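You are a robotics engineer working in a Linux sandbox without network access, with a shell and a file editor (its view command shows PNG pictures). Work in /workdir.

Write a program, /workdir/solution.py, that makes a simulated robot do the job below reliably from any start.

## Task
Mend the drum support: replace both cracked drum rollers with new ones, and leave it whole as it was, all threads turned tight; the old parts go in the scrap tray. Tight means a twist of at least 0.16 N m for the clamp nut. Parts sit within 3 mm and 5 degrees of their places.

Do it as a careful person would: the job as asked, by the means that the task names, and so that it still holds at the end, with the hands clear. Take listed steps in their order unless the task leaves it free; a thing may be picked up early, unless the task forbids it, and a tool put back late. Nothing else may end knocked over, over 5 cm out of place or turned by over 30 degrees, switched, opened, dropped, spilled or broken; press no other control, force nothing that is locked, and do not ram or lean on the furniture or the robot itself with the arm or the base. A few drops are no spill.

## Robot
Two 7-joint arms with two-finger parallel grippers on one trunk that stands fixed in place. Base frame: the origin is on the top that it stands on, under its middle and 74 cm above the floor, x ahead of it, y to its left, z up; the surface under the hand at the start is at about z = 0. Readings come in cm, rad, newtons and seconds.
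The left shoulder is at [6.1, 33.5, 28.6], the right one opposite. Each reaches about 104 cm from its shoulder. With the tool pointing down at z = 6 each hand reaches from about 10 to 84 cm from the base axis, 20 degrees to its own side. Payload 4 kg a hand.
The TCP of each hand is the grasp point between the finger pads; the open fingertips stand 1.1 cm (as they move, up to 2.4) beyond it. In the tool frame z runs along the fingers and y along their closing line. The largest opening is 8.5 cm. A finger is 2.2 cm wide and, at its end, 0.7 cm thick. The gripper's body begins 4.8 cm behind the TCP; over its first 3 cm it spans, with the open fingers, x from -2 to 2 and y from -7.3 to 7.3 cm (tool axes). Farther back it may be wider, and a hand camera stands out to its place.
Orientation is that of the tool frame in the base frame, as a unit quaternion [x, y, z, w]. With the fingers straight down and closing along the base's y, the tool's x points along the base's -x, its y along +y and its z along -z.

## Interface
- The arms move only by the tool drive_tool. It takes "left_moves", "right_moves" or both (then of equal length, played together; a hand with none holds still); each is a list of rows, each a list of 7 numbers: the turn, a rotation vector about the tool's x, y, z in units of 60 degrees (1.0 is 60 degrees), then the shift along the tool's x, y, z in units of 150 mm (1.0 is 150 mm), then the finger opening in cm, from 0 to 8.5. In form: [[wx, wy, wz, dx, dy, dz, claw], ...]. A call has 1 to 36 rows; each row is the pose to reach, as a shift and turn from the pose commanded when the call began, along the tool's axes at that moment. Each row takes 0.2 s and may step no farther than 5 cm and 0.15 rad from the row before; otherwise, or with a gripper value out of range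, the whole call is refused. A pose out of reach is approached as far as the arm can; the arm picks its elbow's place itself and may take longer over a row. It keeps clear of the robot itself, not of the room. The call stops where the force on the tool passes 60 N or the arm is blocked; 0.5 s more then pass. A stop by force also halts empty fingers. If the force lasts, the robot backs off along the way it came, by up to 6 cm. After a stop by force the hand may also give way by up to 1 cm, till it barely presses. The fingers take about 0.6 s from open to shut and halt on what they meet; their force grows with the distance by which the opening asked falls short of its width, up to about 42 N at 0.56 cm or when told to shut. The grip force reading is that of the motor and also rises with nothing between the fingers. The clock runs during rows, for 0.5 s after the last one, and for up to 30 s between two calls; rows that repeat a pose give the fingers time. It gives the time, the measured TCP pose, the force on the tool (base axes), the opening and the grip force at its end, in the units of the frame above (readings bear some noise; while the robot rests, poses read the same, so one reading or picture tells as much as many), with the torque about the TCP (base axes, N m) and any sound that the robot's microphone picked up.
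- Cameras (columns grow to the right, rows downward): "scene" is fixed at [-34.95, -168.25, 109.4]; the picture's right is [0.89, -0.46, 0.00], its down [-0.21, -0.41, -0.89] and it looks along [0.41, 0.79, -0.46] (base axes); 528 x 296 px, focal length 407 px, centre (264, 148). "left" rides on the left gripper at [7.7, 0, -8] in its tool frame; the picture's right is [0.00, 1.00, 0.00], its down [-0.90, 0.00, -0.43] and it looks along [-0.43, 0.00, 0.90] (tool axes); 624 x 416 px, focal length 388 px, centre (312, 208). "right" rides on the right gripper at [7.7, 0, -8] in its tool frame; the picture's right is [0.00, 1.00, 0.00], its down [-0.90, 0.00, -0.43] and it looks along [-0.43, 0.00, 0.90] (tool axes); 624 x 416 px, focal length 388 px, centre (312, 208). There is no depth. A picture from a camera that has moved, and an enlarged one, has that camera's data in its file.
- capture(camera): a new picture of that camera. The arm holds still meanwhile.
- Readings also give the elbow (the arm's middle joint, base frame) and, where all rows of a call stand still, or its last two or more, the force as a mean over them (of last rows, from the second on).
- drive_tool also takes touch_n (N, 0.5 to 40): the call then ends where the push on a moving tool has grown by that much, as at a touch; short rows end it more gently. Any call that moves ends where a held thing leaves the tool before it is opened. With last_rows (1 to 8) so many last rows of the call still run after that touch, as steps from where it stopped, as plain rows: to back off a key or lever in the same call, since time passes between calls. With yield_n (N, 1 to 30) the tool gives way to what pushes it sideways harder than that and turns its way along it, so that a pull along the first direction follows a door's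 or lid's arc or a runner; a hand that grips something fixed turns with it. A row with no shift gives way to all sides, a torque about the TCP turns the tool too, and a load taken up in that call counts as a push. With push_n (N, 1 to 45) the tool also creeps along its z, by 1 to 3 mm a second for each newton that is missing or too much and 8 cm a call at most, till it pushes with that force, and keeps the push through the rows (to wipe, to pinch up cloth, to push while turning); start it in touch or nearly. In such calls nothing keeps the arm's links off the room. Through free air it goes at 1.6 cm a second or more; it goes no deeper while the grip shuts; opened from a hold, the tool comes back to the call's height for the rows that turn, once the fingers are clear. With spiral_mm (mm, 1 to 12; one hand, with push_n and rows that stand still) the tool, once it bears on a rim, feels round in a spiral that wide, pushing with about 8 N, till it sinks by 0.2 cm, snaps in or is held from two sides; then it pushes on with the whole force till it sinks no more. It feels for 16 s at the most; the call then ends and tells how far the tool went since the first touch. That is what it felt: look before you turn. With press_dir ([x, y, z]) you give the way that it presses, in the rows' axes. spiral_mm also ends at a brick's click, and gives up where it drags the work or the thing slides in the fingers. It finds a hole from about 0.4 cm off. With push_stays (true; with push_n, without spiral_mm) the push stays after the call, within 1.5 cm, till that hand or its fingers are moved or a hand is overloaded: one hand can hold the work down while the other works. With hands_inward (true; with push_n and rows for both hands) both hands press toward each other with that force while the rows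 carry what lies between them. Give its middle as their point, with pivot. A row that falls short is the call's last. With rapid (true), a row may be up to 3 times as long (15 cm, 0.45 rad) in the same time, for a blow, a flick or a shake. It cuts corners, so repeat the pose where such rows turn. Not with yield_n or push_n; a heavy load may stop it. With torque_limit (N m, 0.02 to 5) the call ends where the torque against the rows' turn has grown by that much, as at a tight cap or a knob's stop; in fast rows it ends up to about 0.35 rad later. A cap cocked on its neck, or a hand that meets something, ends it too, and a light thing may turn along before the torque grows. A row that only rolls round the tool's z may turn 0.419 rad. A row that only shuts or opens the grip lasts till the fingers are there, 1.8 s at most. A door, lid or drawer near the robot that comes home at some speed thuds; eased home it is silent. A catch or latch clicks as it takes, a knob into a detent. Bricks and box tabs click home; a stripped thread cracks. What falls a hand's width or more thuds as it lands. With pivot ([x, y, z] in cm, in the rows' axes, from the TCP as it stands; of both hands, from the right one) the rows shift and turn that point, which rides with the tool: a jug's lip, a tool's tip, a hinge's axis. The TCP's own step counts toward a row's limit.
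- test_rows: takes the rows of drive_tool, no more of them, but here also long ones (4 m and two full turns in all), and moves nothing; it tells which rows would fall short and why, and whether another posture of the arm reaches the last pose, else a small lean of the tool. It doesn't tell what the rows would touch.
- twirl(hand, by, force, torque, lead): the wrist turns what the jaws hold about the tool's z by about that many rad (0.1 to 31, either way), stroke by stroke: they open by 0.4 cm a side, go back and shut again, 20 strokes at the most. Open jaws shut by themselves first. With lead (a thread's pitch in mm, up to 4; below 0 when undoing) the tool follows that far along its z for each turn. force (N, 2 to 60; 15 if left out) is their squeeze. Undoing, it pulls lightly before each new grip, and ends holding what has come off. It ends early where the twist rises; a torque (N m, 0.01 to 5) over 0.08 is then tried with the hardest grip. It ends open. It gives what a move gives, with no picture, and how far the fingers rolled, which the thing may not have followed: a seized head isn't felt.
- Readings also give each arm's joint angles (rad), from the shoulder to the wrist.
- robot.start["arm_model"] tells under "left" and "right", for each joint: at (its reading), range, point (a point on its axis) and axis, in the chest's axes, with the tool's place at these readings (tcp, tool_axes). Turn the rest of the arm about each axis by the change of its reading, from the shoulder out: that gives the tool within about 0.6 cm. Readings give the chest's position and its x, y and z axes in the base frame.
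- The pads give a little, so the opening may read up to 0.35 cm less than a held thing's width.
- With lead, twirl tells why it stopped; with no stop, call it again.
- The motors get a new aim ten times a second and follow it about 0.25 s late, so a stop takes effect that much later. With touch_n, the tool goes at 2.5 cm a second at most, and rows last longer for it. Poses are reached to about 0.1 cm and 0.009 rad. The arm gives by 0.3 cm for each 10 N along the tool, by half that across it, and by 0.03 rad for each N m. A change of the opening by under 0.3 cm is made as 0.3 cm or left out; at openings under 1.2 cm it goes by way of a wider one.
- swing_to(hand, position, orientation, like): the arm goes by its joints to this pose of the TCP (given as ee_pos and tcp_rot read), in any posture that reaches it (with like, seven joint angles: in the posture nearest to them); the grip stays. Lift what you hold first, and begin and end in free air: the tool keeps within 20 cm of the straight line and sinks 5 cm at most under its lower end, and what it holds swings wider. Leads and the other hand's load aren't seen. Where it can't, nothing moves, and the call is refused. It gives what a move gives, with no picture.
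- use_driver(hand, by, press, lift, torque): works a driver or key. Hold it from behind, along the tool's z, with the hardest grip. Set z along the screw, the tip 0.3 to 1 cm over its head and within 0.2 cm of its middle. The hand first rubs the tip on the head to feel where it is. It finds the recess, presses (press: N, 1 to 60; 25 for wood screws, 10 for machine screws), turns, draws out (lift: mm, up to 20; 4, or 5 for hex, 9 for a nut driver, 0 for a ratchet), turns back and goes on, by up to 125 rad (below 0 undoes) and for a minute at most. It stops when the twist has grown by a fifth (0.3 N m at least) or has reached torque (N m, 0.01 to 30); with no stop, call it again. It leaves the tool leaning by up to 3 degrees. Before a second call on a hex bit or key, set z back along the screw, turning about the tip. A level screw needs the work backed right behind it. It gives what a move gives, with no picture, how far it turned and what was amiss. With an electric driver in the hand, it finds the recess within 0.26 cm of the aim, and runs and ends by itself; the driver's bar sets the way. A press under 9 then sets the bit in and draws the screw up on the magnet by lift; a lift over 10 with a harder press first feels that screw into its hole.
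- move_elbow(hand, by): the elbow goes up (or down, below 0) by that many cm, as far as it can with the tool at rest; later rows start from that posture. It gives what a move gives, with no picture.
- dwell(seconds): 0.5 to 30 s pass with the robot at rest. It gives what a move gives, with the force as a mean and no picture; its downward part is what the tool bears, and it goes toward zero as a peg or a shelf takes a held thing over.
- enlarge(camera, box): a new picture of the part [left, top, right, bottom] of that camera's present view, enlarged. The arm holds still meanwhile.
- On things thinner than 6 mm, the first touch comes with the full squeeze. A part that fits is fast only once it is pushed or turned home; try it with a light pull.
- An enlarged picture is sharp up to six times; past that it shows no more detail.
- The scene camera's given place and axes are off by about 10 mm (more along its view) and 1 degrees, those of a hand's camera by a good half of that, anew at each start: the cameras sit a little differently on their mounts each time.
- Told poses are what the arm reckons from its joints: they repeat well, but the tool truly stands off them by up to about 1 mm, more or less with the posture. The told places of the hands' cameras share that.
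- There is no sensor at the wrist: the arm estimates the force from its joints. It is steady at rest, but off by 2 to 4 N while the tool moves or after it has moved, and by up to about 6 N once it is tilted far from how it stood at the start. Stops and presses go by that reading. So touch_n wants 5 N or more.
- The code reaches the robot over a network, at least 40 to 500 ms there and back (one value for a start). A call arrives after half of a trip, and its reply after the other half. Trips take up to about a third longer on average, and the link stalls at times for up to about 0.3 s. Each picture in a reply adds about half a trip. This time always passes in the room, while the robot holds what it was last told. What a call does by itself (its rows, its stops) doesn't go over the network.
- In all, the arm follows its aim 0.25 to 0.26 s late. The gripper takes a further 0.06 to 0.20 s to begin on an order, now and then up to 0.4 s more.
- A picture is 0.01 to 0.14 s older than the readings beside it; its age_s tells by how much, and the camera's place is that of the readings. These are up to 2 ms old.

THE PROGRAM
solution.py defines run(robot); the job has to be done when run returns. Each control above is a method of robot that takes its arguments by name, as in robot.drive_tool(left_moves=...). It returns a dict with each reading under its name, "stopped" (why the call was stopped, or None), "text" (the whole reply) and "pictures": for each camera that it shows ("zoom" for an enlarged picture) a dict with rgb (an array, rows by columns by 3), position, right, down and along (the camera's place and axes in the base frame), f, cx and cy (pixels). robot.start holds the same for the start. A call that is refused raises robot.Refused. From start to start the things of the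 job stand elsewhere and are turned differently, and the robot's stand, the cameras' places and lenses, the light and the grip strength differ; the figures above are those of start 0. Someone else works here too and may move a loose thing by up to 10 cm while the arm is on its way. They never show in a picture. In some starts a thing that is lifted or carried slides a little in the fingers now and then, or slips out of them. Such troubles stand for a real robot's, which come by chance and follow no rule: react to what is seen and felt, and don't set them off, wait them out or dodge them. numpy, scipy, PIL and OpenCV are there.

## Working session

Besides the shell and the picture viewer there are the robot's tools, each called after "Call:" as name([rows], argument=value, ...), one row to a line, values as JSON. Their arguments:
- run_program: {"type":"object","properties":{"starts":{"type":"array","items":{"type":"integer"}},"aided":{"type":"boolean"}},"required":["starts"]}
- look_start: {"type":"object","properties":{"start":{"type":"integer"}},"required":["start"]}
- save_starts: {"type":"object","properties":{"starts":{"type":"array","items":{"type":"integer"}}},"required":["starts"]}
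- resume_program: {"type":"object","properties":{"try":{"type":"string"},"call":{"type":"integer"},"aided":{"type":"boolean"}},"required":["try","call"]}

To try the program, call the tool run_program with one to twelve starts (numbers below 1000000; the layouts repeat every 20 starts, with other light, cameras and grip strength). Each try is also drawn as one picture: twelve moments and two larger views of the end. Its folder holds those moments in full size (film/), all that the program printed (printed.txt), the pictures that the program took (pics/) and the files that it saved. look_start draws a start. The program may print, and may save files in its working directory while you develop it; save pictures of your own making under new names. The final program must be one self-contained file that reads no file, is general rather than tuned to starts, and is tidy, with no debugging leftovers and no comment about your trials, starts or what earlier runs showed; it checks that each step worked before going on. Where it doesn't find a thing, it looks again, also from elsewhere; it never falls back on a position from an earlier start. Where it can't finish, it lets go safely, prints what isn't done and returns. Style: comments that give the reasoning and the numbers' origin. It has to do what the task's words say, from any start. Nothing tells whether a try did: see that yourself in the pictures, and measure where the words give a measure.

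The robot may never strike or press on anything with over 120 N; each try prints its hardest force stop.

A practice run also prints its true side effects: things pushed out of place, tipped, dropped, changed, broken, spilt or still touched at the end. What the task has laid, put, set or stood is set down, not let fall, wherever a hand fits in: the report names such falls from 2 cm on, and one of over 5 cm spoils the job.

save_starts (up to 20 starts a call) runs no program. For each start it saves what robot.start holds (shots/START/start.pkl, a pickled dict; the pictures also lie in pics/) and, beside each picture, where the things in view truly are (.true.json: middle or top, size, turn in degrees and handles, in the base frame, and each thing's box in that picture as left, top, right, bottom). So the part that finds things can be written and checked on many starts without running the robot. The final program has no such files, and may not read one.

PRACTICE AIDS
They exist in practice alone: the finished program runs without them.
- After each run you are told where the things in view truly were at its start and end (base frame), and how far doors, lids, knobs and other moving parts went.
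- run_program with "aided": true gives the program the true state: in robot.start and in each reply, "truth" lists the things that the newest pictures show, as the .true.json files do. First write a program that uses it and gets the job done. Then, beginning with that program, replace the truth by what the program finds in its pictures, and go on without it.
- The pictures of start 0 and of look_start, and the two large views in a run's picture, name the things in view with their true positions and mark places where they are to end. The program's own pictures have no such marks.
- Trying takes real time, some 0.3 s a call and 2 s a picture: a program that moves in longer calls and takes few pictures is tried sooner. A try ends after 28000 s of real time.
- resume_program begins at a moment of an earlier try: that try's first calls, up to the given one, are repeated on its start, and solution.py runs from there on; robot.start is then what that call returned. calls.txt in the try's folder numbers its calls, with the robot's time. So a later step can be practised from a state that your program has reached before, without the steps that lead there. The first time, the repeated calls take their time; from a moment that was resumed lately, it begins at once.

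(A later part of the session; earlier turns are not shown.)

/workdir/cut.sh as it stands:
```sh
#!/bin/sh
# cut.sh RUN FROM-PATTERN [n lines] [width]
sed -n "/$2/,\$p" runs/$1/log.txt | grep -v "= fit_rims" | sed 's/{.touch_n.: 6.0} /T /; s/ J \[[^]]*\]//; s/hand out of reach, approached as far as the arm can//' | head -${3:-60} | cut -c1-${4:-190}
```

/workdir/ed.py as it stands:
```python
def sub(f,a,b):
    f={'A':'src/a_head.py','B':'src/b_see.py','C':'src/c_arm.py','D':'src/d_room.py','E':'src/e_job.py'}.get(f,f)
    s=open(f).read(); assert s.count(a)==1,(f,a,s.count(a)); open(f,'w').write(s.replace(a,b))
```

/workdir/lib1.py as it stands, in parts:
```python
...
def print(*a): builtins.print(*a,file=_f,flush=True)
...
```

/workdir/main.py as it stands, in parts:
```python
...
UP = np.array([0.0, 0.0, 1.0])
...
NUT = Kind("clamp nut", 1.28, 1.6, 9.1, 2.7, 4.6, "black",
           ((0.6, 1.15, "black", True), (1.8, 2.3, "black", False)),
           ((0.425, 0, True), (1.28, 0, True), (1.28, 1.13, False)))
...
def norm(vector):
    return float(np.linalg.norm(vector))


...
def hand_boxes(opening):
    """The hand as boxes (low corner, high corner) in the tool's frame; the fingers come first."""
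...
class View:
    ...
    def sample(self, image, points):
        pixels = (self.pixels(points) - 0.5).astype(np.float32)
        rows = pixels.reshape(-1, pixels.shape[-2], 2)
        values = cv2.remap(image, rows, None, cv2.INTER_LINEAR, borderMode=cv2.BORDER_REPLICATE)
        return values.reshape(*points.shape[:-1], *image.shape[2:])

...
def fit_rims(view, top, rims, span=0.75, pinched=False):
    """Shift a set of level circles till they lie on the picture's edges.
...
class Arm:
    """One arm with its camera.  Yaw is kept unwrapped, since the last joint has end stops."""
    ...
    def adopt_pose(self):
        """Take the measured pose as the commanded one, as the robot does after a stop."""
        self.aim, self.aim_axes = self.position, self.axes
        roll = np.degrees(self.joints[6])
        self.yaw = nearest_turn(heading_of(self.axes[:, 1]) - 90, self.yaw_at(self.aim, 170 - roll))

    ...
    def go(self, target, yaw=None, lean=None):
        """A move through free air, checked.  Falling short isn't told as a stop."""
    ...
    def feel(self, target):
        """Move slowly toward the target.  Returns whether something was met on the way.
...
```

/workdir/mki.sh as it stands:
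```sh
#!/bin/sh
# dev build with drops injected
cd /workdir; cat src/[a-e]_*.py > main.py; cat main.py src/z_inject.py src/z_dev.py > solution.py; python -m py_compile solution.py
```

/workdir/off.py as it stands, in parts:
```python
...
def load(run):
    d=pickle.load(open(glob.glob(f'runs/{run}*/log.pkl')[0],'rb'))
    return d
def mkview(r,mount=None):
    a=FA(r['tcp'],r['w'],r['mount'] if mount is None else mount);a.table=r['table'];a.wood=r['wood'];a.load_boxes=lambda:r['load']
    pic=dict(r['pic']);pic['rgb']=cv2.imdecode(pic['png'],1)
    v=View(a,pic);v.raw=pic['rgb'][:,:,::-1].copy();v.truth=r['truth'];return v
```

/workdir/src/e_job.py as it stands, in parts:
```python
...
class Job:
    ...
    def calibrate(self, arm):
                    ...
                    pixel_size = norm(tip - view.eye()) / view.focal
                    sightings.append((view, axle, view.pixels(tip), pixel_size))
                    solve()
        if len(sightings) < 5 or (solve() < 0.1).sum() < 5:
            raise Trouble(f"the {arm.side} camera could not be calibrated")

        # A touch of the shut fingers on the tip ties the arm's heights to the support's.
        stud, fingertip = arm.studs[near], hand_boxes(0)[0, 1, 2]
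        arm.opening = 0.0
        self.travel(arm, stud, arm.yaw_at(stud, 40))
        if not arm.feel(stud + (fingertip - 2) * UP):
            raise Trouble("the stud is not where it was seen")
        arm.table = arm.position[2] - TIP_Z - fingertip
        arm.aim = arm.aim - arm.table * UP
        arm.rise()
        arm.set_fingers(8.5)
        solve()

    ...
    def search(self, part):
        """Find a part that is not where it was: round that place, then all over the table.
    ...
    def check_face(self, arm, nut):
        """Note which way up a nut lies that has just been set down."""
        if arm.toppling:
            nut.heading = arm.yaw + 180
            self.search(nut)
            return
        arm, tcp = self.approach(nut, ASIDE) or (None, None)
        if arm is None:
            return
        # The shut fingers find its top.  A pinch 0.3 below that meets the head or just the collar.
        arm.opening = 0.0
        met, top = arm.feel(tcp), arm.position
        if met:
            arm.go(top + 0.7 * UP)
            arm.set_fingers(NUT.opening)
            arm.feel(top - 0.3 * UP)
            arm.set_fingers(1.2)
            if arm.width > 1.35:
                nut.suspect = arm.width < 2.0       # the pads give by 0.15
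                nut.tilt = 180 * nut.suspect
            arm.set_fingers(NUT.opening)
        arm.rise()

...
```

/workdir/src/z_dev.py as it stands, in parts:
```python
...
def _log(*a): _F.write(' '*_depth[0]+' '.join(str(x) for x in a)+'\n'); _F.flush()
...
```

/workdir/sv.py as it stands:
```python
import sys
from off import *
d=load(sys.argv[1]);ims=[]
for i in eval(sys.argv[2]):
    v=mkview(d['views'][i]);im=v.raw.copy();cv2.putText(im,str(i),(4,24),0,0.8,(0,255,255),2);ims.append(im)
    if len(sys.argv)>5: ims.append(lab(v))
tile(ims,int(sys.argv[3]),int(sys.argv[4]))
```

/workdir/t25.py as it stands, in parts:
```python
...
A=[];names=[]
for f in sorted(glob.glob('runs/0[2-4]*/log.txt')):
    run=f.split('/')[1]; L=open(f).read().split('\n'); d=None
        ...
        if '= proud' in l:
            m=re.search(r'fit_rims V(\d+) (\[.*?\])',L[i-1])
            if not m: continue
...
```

```bash
cd /workdir && ./cut.sh 048_start115 "> bring" 150 210
```

```text
> bring  clamp nut1@[28.61, 1.91, 0.0] fit
 > pick  clamp nut1@[28.61, 1.91, 0.0] fit
  = plan_pick  clamp nut1@[28.61, 1.91, 0.0] fit -> (left,[28.61, 1.91, 2.7],-9.53,0)
  #41 drive l  t 1610.8 p [30.32, 5.57, 23.41] F [2.2, -0.7, -0.7] w 8.47 
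  #42 drive l  t 1614.7 p [28.58, 1.84, 16.04] F [0.4, -0.2, -0.1] w 8.47 
  #43 V18
  = sight  V18 clamp nut1@[28.5, 1.99, 0.0] 13 -> True
  #44 drive l  t 1617.0 p [28.49, 1.96, 16.03] F [1.3, -0.1, -0.6] w 4.6 
   #45 drive l T t 1624.6 p [28.51, 1.99, 4.83] F [0.6, -0.6, -0.8] w 4.6 
   #46 V19
  = lies_ready  left clamp nut1@[28.5, 1.99, 0.0] [28.5, 1.99, 2.7] -> False
  #47 drive l  t 1628.5 p [28.47, 1.93, 16.12] F [1.0, 0.4, -0.1] w 4.6 
  = plan_pick  clamp nut1@[28.5, 1.99, 0.0] fit -> (left,[28.5, 1.99, 2.7],-9.59,0)
  #48 drive l  t 1629.6 p [28.46, 1.93, 16.07] F [1.0, 0.4, -0.1] w 4.6 
  #49 V20
  = sight  V20 clamp nut1@[28.47, 2.0, 0.0] 13 -> True
  #50 drive l  t 1631.4 p [28.46, 1.93, 16.07] F [1.0, 0.4, -0.1] w 4.6 
   #51 drive l T t 1639.0 p [28.48, 1.96, 4.84] F [1.5, 0.5, 0.4] w 4.6 
   #52 V21
  = lies_ready  left clamp nut1@[28.47, 2.0, 0.0] [28.47, 2.0, 2.7] -> False
  #53 drive l  t 1643.0 p [28.48, 1.97, 16.03] F [1.2, 0.5, -0.8] w 4.6 
  > search  clamp nut1@[28.47, 2.0, 0.0]
    #54 drive l  t 1645.0 p [27.97, 6.93, 34.02] F [1.8, -0.2, -0.8] w 8.47 
    #55 V22
    #56 drive l  t 1647.7 p [27.94, -2.41, 33.96] F [1.4, 0.0, -0.5] w 8.47 
    #57 V23
    #58 drive l  t 1650.7 p [27.97, -7.91, 33.98] F [1.7, 0.1, 0.2] w 8.47 
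    #59 V24
    #60 drive l  t 1654.0 p [35.54, -5.07, 33.97] F [0.6, -0.8, -0.3] w 8.47 
    #61 V25
    #62 drive l  t 1657.5 p [38.24, 3.76, 34.11] F [1.6, -0.8, -0.5] w 8.47 
    #63 V26
    #64 drive l  t 1660.7 p [32.61, 11.1, 34.08] F [1.0, 0.0, -0.7] w 8.47 
    #65 V27
    = fit_outline (V22,V23,V24,V25,V26,V27) clamp nut [28.58, 1.85, 0.25] -> (0.68,[28.58, 1.85, 0.1],0,0)
    = fit_outline (V22,V23,V24,V25,V26,V27) clamp nut [22.2, 16.43, 2.5] -> (0.09,[21.75, 16.88, 1.75],90,0)
    = fit_outline (V22,V23,V24,V25,V27) clamp nut [52.51, 2.36, 4.75] -> (0.16,[52.21, 1.91, 4.0],0,0)
   = make_out  clamp nut1@[28.47, 2.0, 0.0] [28.47, 2.0, 0.0] -> ([28.58, 1.85, 0.1],0,0)
  FOUND clamp nut1@[28.58, 1.85, 0.0] fitted False tilt 0 head 0.00 TRUE
  = plan_pick  clamp nut1@[28.58, 1.85, 0.0] fit -> (left,[28.58, 1.85, 2.7],-9.61,0)
  #66 drive l  t 1669.3 p [30.21, 5.63, 23.43] F [1.0, 0.0, 0.2] w 8.47 
  #67 drive l  t 1673.0 p [28.57, 1.79, 15.99] F [1.0, -0.5, 0.2] w 8.47 
  #68 V28
  = sight  V28 clamp nut1@[28.47, 1.98, 0.0] 13 -> True
  #69 drive l  t 1675.5 p [28.44, 1.96, 16.03] F [1.6, -0.6, -0.2] w 4.6 
   #70 drive l T t 1683.0 p [28.51, 1.99, 4.85] F [0.4, 0.4, 1.0] w 4.6 
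   #71 V29
  = lies_ready  left clamp nut1@[28.47, 1.98, 0.0] [28.47, 1.98, 2.7] -> False
  #72 drive l  t 1686.9 p [28.44, 1.96, 16.05] F [0.6, -0.7, -1.6] w 4.6 
  > search  clamp nut1@[28.47, 1.98, 0.0]
    #73 drive l  t 1689.0 p [27.88, 6.92, 34.06] F [2.1, 0.0, -1.4] w 8.47 
    #74 V30
    #75 drive l  t 1692.0 p [27.94, -2.41, 34.07] F [0.4, -0.1, -0.6] w 8.47 
    #76 V31
    #77 drive l  t 1694.9 p [27.89, -7.91, 33.97] F [1.4, 0.1, -0.7] w 8.47 
    #78 V32
    #79 drive l  t 1698.2 p [35.6, -5.05, 33.99] F [1.7, 0.3, -0.7] w 8.47 
    #80 V33
    #81 drive l  t 1701.7 p [38.28, 3.72, 34.04] F [1.5, 0.0, 0.4] w 8.47 
    #82 V34
    #83 drive l  t 1704.8 p [32.57, 11.03, 34.07] F [1.1, -0.8, -1.7] w 8.47 
    #84 V35
    = fit_outline (V30,V31,V32,V33,V34,V35) clamp nut [28.58, 1.85, 0.25] -> (0.67,[28.58, 1.85, 0.1],0,0)
    = fit_outline (V30,V31,V32,V33,V35) clamp nut [56.12, 4.91, 0.25] -> (0.17,[55.67, 5.21, -0.5],0,0)
    = fit_outline (V30,V31,V32,V33,V34,V35) clamp nut [22.09, 15.93, 7.0] -> (0.07,[21.64, 16.38, 7.0],90,0)
    = fit_outline (V31,V32,V33,V34,V35) clamp nut [21.47, 22.28, 0.25] -> (0.13,[21.32, 22.73, -0.5],0,0)
   = make_out  clamp nut1@[28.47, 1.98, 0.0] [28.47, 1.98, 0.0] -> ([28.58, 1.85, 0.1],0,0)
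  FOUND clamp nut1@[28.58, 1.85, 0.0] fitted False tilt 0 head 0.00 TRUE
  = plan_pick  clamp nut1@[28.58, 1.85, 0.0] fit -> (left,[28.58, 1.85, 2.7],-9.61,0)
  #85 drive l  t 1714.0 p [30.27, 5.62, 23.43] F [0.1, -0.8, 0.0] w 8.47 
  #86 drive l  t 1717.7 p [28.54, 1.85, 15.99] F [1.5, 0.7, -0.3] w 8.47 
  #87 V36
  = sight  V36 clamp nut1@[28.47, 1.98, 0.0] 13 -> True
  #88 drive l  t 1720.1 p [28.47, 1.95, 16.01] F [2.1, 0.8, 0.1] w 4.6 
  #89 drive l T t 1728.3 p [28.43, 1.99, 3.76] F [2.1, 0.0, 0.8] w 4.6 
  #90 drive l T t 1729.8 p [28.47, 1.92, 2.69] F [1.7, 0.1, 0.3] w 4.6 
  #91 drive l  t 1731.7 p [28.47, 1.93, 2.7] F [1.7, 0.2, 0.8] w 2.55 
  #92 drive l  t 1735.4 p [28.44, 1.92, 16.07] F [0.6, -0.5, -1.3] w 2.55 
 > set_aside  left clamp nut1@[28.47, 1.98, 0.0] fit
   #93 drive l  t 1737.8 p [41.98, 9.89, 16.06] F [0.5, -0.2, -1.1] w 2.55 
   #94 drive l T t 1746.7 p [42.08, 9.99, 3.65] F [0.9, -0.3, -0.4] w 2.55 
   #95 drive l T t 1748.6 p [42.06, 9.9, 2.7] F [0.7, 0.0, -0.5] w 2.55 ['TOUCH']
   #96 drive l T t 1750.1 p [42.09, 9.94, 2.7] F [1.2, 0.3, -0.3] w 2.55 ['TOUCH']
   #97 drive l  t 1751.7 p [42.07, 9.96, 2.71] F [1.0, -0.4, -0.8] w 3.95 
   #98 drive l  t 1755.4 p [42.11, 9.97, 16.13] F [1.1, 0.1, -2.0] w 3.95 
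  = set_down  left [42.01, 9.97, 0.0] 11.77 -> True
 > check_face  left clamp nut1@[42.09, 9.94, 0.0]
  = plan_pick  clamp nut1@[42.09, 9.94, 0.0] aside -> (left,[42.09, 9.94, 2.7],11.78,0)
  #99 drive l  t 1756.5 p [42.1, 9.96, 16.11] F [1.1, 0.1, -2.0] w 3.95 
  #100 V37
  = sight  V37 clamp nut1@[42.07, 9.94, 0.0] 13 -> True
  #101 drive l  t 1758.6 p [42.1, 9.96, 16.11] F [1.1, 0.1, -2.0] w 4.65 
  #102 drive l T t 1766.9 p [42.06, 9.94, 4.03] F [1.4, 0.9, 0.2] w 0.0 ['TOUCH']
  #103 drive l T t 1768.3 p [42.11, 9.9, 4.03] F [1.3, 0.2, 1.6] w 0.0 ['TOUCH']
  #104 drive l  t 1769.4 p [42.02, 9.97, 4.67] F [0.5, -0.1, -1.1] w 0.0 
  #105 drive l  t 1771.3 p [42.04, 9.96, 4.69] F [0.6, 0.0, -1.1] w 4.67 
  #106 drive l T t 1772.8 p [42.08, 10.02, 3.69] F [1.4, -0.3, -0.5] w 4.65 
  #107 drive l  t 1774.7 p [42.08, 10.03, 3.72] F [1.3, -0.4, -0.4] w 1.68 
  #108 drive l  t 1776.7 p [42.08, 10.03, 3.72] F [1.3, -0.4, -0.5] w 4.6 
  #109 drive l  t 1780.4 p [41.99, 9.97, 16.08] F [1.5, -0.2, -0.5] w 4.6 
 FACE clamp nut1@[42.07, 9.94, 0.0] suspect True tilt 180 head 21.43
 > pick  clamp nut1@[42.07, 9.94, 0.0] fit
  = plan_pick  clamp nut1@[42.07, 9.94, 0.0] fit -> (right,[41.07, 10.02, 2.81],-4.63,-32)
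  > park  left
   #110 drive l  t 1783.8 p [28.84, 49.81, 37.98] F [0.4, 0.4, 0.6] w 4.6 
   #111 drive l  t 1785.1 p [29.14, 49.51, 38.02] F [-0.2, 0.3, -0.7] w 4.6 
  #112 drive r  t 1790.1 p [41.19, 9.92, 15.88] F [1.8, 0.5, -1.1] w 4.65 
  #113 drive r T t 1799.0 p [41.23, 9.94, 3.44] F [0.4, -0.4, -0.1] w 4.65 
  #114 drive r T t 1800.3 p [41.21, 9.95, 2.77] F [-0.6, -0.9, 0.2] w 4.65 
  #115 drive r  t 1802.2 p [41.2, 9.96, 2.76] F [-0.3, -0.5, 0.4] w 2.4 
  #116 drive r  t 1805.9 p [41.21, 9.92, 15.93] F [2.3, 0.2, -0.9] w 2.4 
 > set_aside  right clamp nut1@[42.07, 9.94, 0.0] fit
   #117 drive r  t 1809.5 p [42.88, 8.33, 15.93] F [-0.6, 2.9, -2.5] w 2.4 
   #118 drive r T t 1817.7 p [42.97, 8.31, 3.36] F [0.9, 3.1, -1.5] w 2.4 
   #119 drive r T t 1819.5 p [42.9, 8.33, 2.56] F [0.8, 1.5, -1.1] w 2.4 ['TOUCH']
   #120 drive r T t 1821.0 p [42.91, 8.32, 2.56] F [0.9, 1.1, -0.8] w 2.4 ['TOUCH']
   #121 drive r  t 1822.5 p [42.9, 8.34, 2.57] F [0.4, 0.6, -1.3] w 3.8 
   #122 drive r  t 1826.2 p [42.84, 8.34, 16.03] F [1.0, 1.8, -2.0] w 3.8 
  = set_down  right [42.01, 9.97, 0.0] -64.56 -> True
 > check_face  right clamp nut1@[42.15, 9.92, 0.0]
  > search  clamp nut1@[42.15, 9.92, 0.0]
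    > park  right
     #123 drive r  t 1830.3 p [28.58, -49.51, 38.29] F [1.0, 0.3, -1.6] w 3.8 
     #124 drive r  t 1831.5 p [29.05, -49.44, 38.1] F [-0.2, -0.5, -1.8] w 3.8 
    #125 drive l  t 1835.5 p [32.32, 11.39, 33.75] F [0.2, 0.8, 0.2] w 8.53 
    #126 drive l  t 1837.4 p [32.21, 11.28, 34.06] F [0.1, 0.4, -1.0] w 8.53 
    #127 V38
    #128 drive l  t 1840.2 p [35.28, 2.48, 34.13] F [2.2, 0.2, -0.3] w 8.53 
    #129 V39
    #130 drive l  t 1843.3 p [44.16, 0.07, 34.22] F [0.8, 0.8, -0.4] w 8.53 
    #131 V40
    #132 drive l  t 1846.7 p [51.35, 5.96, 34.12] F [1.1, 0.5, -0.2] w 8.53 
    #133 V41
    #134 drive l  t 1850.0 p [50.57, 15.18, 34.13] F [1.6, 0.2, 0.3] w 8.53 
    #135 V42
    #136 drive l  t 1853.2 p [42.58, 19.85, 34.04] F [0.5, 0.5, 0.2] w 8.53 
    #137 V43
    = fit_outline (V38,V39,V40,V41,V42,V43) clamp nut [42.18, 9.97, 1.0] -> (0.55,[42.18, 9.97, 0.7],90,110)
    = fit_outline (V38,V39,V40,V41,V42,V43) clamp nut [57.82, 9.77, 8.25] -> (0.34,[57.67, 9.77, 7.5],0,0)
    = fit_outline (V38,V39,V41,V42,V43) clamp nut [54.87, -10.6, 2.0] -> (0.26,[54.42, -10.6, 1.25],0,0)
    = fit_outline (V38,V39,V40,V41,V42,V43) clamp nut [59.55, 7.22, 3.75] -> (0.19,[60.0, 7.67, 3.15],0,0)
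    = fit_outline (V38,V39,V40,V41,V42,V43) clamp nut [60.87, 12.12, 5.25] -> (0.29,[60.42, 11.82, 4.5],0,0)
    = fit_outline (V38,V39,V40,V41,V42,V43) clamp nut [62.17, 10.21, 8.25] -> (0.24,[61.72, 10.36, 7.5],0,0)
   = make_out  clamp nut1@[42.15, 9.92, 0.0] [42.15, 9.92, 0.0] -> ([42.18, 9.97, 0.7],90,110)
  FOUND clamp nut1@[42.18, 9.97, 0.48] fitted False tilt 90 head 110.00 TRUE [42.2, 9.9, 1.2]t90y-154.0
 FACE clamp nut1@[42.18, 9.97, 0.48] suspect True tilt 90 head 110.00
 > pick  clamp nut1@[42.18, 9.97, 0.48] fit
  = plan_pick  clamp nut1@[42.18, 9.97, 0.48] fit -> (right,[41.84, 10.92, 2.89],-70.00,-32)
  > park  left
   #138 drive l  t 1863.8 p [31.96, 42.76, 37.0] F [1.2, -0.3, -0.6] w 8.53 
```

```bash
cd /workdir && grep -v "= fit_rims\|drive . .*w [0-9.]* J[^']*$\|fit_outline" runs/048_start115/log.txt | tail -42 | sed 's/ J \[[^]]*\]//' | cut -c1-200; grep -A3 -B1 "V19\|V21\|V18 " runs/048_start115/log.txt | grep fit_rims; python sv.py 048_start115 "[18,19,-3,-2]" 2 620
```

```text
   = make_out  clamp nut1@[42.15, 9.92, 0.0] [42.15, 9.92, 0.0] -> ([42.18, 9.97, 0.7],90,110)
  FOUND clamp nut1@[42.18, 9.97, 0.48] fitted False tilt 90 head 110.00 TRUE [42.2, 9.9, 1.2]t90y-154.0
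 FACE clamp nut1@[42.18, 9.97, 0.48] suspect True tilt 90 head 110.00
 > pick  clamp nut1@[42.18, 9.97, 0.48] fit
  = plan_pick  clamp nut1@[42.18, 9.97, 0.48] fit -> (right,[41.84, 10.92, 2.89],-70.00,-32)
  > park  left
 > set_aside  right clamp nut1@[42.18, 9.97, 0.48] fit
   #149 drive r {'touch_n': 6.0} t 1900.2 p [42.42, 8.94, 3.03] F [-0.4, 1.2, -2.6] w 2.4 ['TOUCH']
   #150 drive r {'touch_n': 6.0} t 1901.8 p [42.42, 8.96, 3.02] F [1.0, 0.7, -1.9] w 2.4 ['TOUCH']
  = set_down  right [42.01, 9.97, 0.0] -74.56 -> True
 > check_face  right clamp nut1@[42.13, 9.98, 0.0]
  = plan_pick  clamp nut1@[42.13, 9.98, 0.0] aside -> (left,[42.13, 9.98, 2.7],11.87,0)
  > park  right
   #154 swing r {'position': [28.84, -49.49, 38.16], 'orientation': [0.609, 0.793, 0.001, 0.001], 'like': [np.float64(-0.6127745421497487), 0.419, 0.0, 1.669, 0.393, 1.62, 1.923]} t 1918.0 p [28.85, -
  #157 V44
  = sight  V44 clamp nut1@[42.17, 9.23, 0.0] 13 -> True
  #160 drive l {'touch_n': 6.0} t 1935.9 p [42.22, 9.26, 4.02] F [1.7, 1.1, 1.1] w 0.0 ['TOUCH']
  #161 drive l {'touch_n': 6.0} t 1937.3 p [42.21, 9.23, 4.02] F [1.1, 0.8, -0.5] w 0.0 ['TOUCH']
 FACE clamp nut1@[42.17, 9.23, 0.0] suspect False tilt 0 head 105.50
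 > pick  clamp nut1@[42.17, 9.23, 0.0] fit
  = plan_pick  clamp nut1@[42.17, 9.23, 0.0] fit -> (left,[42.17, 9.23, 2.7],11.06,0)
  #169 V45
  = sight  V45 clamp nut1@[42.21, 9.24, 0.0] 13 -> True
   #172 V46 nut[42.3, 9.2, 0.8]t0
  = lies_ready  left clamp nut1@[42.21, 9.24, 0.0] [42.21, 9.24, 2.7] -> True
 > fit  left clamp nut1@[42.21, 9.24, 0.0]
   #177 V47
  = hole_in_hand  left -> [0.07, -0.02, -1.06]
   #179 drive l {'touch_n': 6.0} t 1975.8 p [59.92, 9.99, 12.66] F [0.8, -0.2, 0.7] w 2.4 ['TOUCH']
   #180 drive l {'touch_n': 6.0} t 1977.3 p [59.92, 9.99, 12.66] F [0.7, -0.5, 0.7] w 2.4 ['TOUCH']
  = slip_over  left [59.94, 10.0, 12.56] 21.43 -> True
   #183 twirl l {'by': 16, 'lead': 1.25, 'force': 20, 'torque': 0.3} t 2039.8 p [60.03, 10.01, 12.48] F [1.1, 0.5, -1.1] w 3.73 ['fingers rolled: 13.265', 'strokes: 5']
   #184 twirl l {'by': 16, 'lead': 1.25, 'force': 20, 'torque': 0.3} t 2113.0 p [60.05, 10.0, 12.13] F [0.7, -0.7, -0.5] w 3.6 ['fingers rolled: 15.708', 'strokes: 6']
   #185 twirl l {'by': 16, 'lead': 1.25, 'force': 20, 'torque': 0.3} t 2166.2 p [59.97, 9.96, 11.94] F [0.9, -0.3, -0.6] w 3.6 ['fingers rolled: 8.535', 'strokes: 5', 'stopped: the twist at the wrist 
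  = tighten  left clamp nut1@[60.01, 9.98, 9.1] -> True
   #187 V48
  = shows_seated  left clamp nut1@[60.01, 9.98, 9.1] -> True
> look_over 
 > park  left
 #190 V49
 = find_studs V49 -> ([60.11, 9.92, 11.05],[60.26, -10.03, 11.05])
 = scrapped  V49 -> ([55.97, -29.27, 0.4],[64.67, -29.27, 0.4])
   = fit_rims V18 [28.46, 2.06, 1.6] -> ([28.5, 1.99, 1.6],0.80)
   = fit_rims V19 [28.5, 1.99, 1.6] -> ([28.15, 2.08, 1.6],0.69)
   = fit_rims V21 [28.47, 2.0, 1.6] -> ([28.12, 2.03, 1.6],0.68)
```

View /workdir/v/a.png

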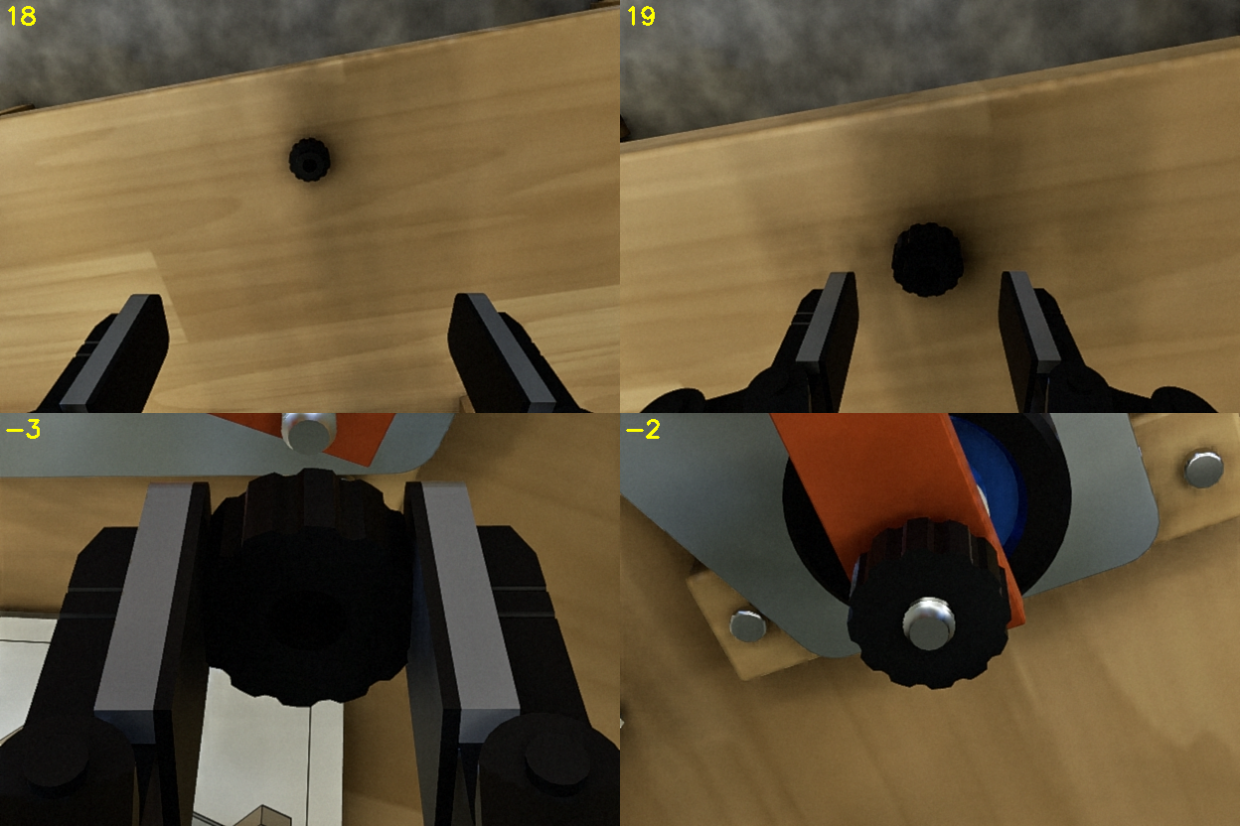

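```bash
cd /workdir && cat > t26.py <<'E'
from t21 import *
import re
OLD=replace(NUT,rims=((0.425,0,True),(1.28,0,True),(1.28,1.6,False)))
R={'sight':[],'lies_ready':[]}
for f in sorted(glob.glob('runs/0[2-4]*/log.txt')):
    run=f.split('/')[1]; L=open(f).read().split('\n'); d=None
    for i,l in enumerate(L):
        m0=re.search(r'= (sight|lies_ready) .*clamp nut',l)
        if m0:
            m=re.search(r'fit_rims V(\d+) (\[.*?\])',L[i-1])
            if not m: continue
            try: d=d or load(run)
            except Exception: break
            v=mkview(d['views'][int(m.group(1))]); top=np.array(eval(m.group(2)))
            T=[t for t in (v.truth or []) if 'centre' in t and 'nut' in t['name'] and norm(np.array(t['centre'])-top)<1.5]
            if not T or T[0]['tilt']>10: continue
            tt=np.array(T[0]['centre'])+0.8*UP; row=[]
            for k in (OLD,NUT):
                s,c=fit_rims(v,top,k.rims); row.append([*((s-tt)@v.tool)[:2],c])
            R[m0.group(1)].append(row)
for k,A in R.items():
    A=np.array(A); print(k,len(A))
    for n in (0,1): print('  ',*[f'{t} {np.percentile(A[:,n,j],[0,5,50,95,100]).round(2)}' for j,t in enumerate('xyc')])
E
python t26.py; grep -h "lies_ready\|= sight" -B1 runs/04[23]*/log.txt | grep -A1 fit_rims | python -c "
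import sys,re,collections,numpy as np
L=sys.stdin.read().split('\n'); D=collections.defaultdict(list)
for a,b in zip(L,L[1:]):
    m=re.search(r'fit_rims.*\],([\d.]+)\)',a); n=re.search(r'= (sight|lies_ready) +\S+ ([a-z ]+)',b)
    if m and n: D[n.groups()].append(float(m.group(1)))
for k,v in D.items(): print(k,len(v),np.percentile(v,[0,5,50,100]).round(2))"
```

```text
sight 60
   x [-0.16 -0.08  0.02  0.12  0.14] y [-0.12 -0.11  0.01  0.13  0.18] c [0.77 0.85 0.95 1.04 1.1 ]
   x [-0.18 -0.08  0.02  0.11  0.14] y [-0.13 -0.11  0.01  0.13  0.17] c [0.83 0.93 1.04 1.14 1.21]
lies_ready 58
   x [-0.1  -0.05  0.05  0.1   0.12] y [-0.13 -0.09  0.    0.1   0.11] c [0.81 0.86 1.01 1.15 1.29]
   x [-0.11 -0.06  0.04  0.09  0.1 ] y [-0.13 -0.09  0.01  0.1   0.12] c [0.87 0.96 1.11 1.27 1.4 ]
('sight', 'new roller') 68 [0.97 1.01 1.12 1.29]
('lies_ready', 'new roller') 62 [0.18 0.26 1.23 1.41]
('sight', 'spacer') 68 [1.15 1.2  1.34 1.62]
('lies_ready', 'spacer') 62 [0.22 0.27 1.44 1.57]
('sight', 'tie bar') 33 [1.17 1.2  1.33 1.45]
('lies_ready', 'tie bar') 33 [1.24 1.4  1.73 1.88]
('sight', 'clamp nut') 40 [0.77 0.85 0.95 1.1 ]
('lies_ready', 'clamp nut') 40 [0.81 0.86 0.99 1.29]
```

```bash
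cd /workdir && python - <<'E'
from ed import *
sub('E','''        arm.opening = 0.0
        met, top = arm.feel(tcp), arm.position
        if met:
            arm.go(top + 0.7 * UP)
''','''        arm.opening = 0.0
        arm.feel(tcp)
        top = arm.position
        if abs(top[2] - hand_boxes(0)[0, 1, 2] - NUT.height) < 0.45:
            arm.go(top + 0.7 * UP)
''')
sub('E','''                nut.suspect = arm.width < 2.0       # the pads give by 0.15
''','''                nut.suspect = arm.width < 2.0
''')
E
cat > src/z_inject.py <<'E'

# ======================= development only: let parts fall, to exercise the recovery
import random as _rd
_INJ = dict(n=0, nuts=0, plan=None, armed=False)
_lift0, _drive0 = Job.lift, Arm.drive
def _lift(self, arm, part, foot):
    if _INJ['plan'] is None:
        seed = int(abs(self.robot.start['left_force'][0]) * 1e3 + self.robot.start['pictures']['left']['rgb'].sum())
        _INJ['rng'] = r = _rd.Random(seed)
        _INJ['plan'] = {k: r.choice([3, 3.5, 4, 4.5, 5]) for k in r.sample(range(2, 15), 1)}
    r = _INJ['rng']
    _INJ['armed'] = _INJ['plan'].get(_INJ['n']); _INJ['n'] += 1; _INJ['tilt'] = 0
    if part.kind is NUT and _INJ['nuts'] < 3 and r.random() < (0.2 if part.fitted else 0.6):
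        _INJ['armed'] = r.choice([3, 4, 5, 6]); _INJ['nuts'] += 1
        _INJ['tilt'] = 0 if part.fitted or arm.lean else r.choice([0, 20, 30, 40])
    return _lift0(self, arm, part, foot)
def _drive(self, target, *a, **k):
    h = _INJ['armed']
    if h and self.part:
        _INJ['armed'] = False
        print('inject', self.part.kind.name, self.part.axle, 'from z', round(self.aim[2], 1), 'at', h, _INJ['tilt'])
        _log('INJECT', self.part.kind.name, h, _INJ['tilt'])
        if _INJ['tilt']:
            lean = self.lean
            _drive0(self, self.aim + 2 * UP, step=1.0); _drive0(self, self.aim + (h - 2) * UP, lean=_INJ['tilt']); h = 0
        w = min(self.width + 0.9, 8.5); n = int(h / 0.9)
        rows = [[0, 0, 0, *(self.aim_axes.T @ (UP * 0.9 * (i + 1)) / 15), 0.0 if i < n else w] for i in range(n + 3)]
        self.reply = self.robot.drive_tool(**{self.side + '_moves': np.array(rows).tolist()})
        self.adopt_pose(); self.opening = 0.0
        return _drive0(self, self.aim, lean=0.0 if _INJ['tilt'] else None, rest=3)
    return _drive0(self, target, *a, **k)
Job.lift, Arm.drive = _lift, _drive
E
./mki.sh; cat scan.py
```

```text
import sys,glob,re,numpy as np
for f in sorted(glob.glob(f'runs/{sys.argv[1]}*/log.txt')):
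    L=open(f).read().split('\n');o=[];cur=''
    for i,l in enumerate(L):
        if l.startswith('> bring'):
            cur=re.sub(r'@.*\]','',l[9:]).replace('clamp ','').replace(' roller','').replace('tie barNone','bar');npick=0
        if '= hole_in_hand' in l:
            m=[x for x in L[i-3:i] if 'fit_rims' in x]
            if m:
                v=[float(x) for x in re.findall(r'-?\d+\.\d+',m[-1].split('V')[1])]
                if v[-1]<.85:o.append(f"{cur}:inhand/{v[-1]}")
        if 'spiral_mm' in l: o.append(f'{cur}:sp'+('' if 'sank' in l else '!'+l.split("stopped")[-1][20:70]))
        if 'RAISED' in l and 'RAISED' not in L[i-1]: o.append(f'{cur}:'+l.split('RAISED')[1][:60]+re.search(r' p (\[[^]]*\])',[x for x in L[:i] if ' p [' in x][-1]).group(1))
        if 'lies_ready' in l and 'False' in l: o.append(cur+':notready')
        if 'push_n' in l and 'spiral' not in l: o.append(cur+':push')
        if '= scrapped' in l: o.append('scr%d'%l.split('->')[1].count('['))
        if '> search' in l: o.append(cur+':search')
        if '= plan_pick' in l:
            npick+=1
            if npick==2:o.append(cur+':replan')
        if 'set_down' in l and 'False' in l:o.append(cur+':setdown-fail')
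        if 'out of reach' in l or 'REFUSED' in l:o.append(cur+':short')
        if 'stopped' in l and not any(k in l for k in('come off','torque asked','spiral_mm','held thing left')): o.append(cur+':'+l.split('stopped')[1][:70])
        if re.search(r' V\d+ ',l) and '#' in l:
            for m in re.finditer(r'([a-z ]+)\[[^]]*\]t(\d+)',l):
                if int(m.group(2))>2:o.append(f'{cur}:{m.group(1).strip()} tilt{m.group(2)}')
        m=re.search(r'proud.*-> (-?[\d.]+)',l)
        if m and abs(float(m.group(1)))>.17:o.append(f'{cur}:proud{m.group(1)}')
    print(f.split('/')[1],' | '.join(o))
```

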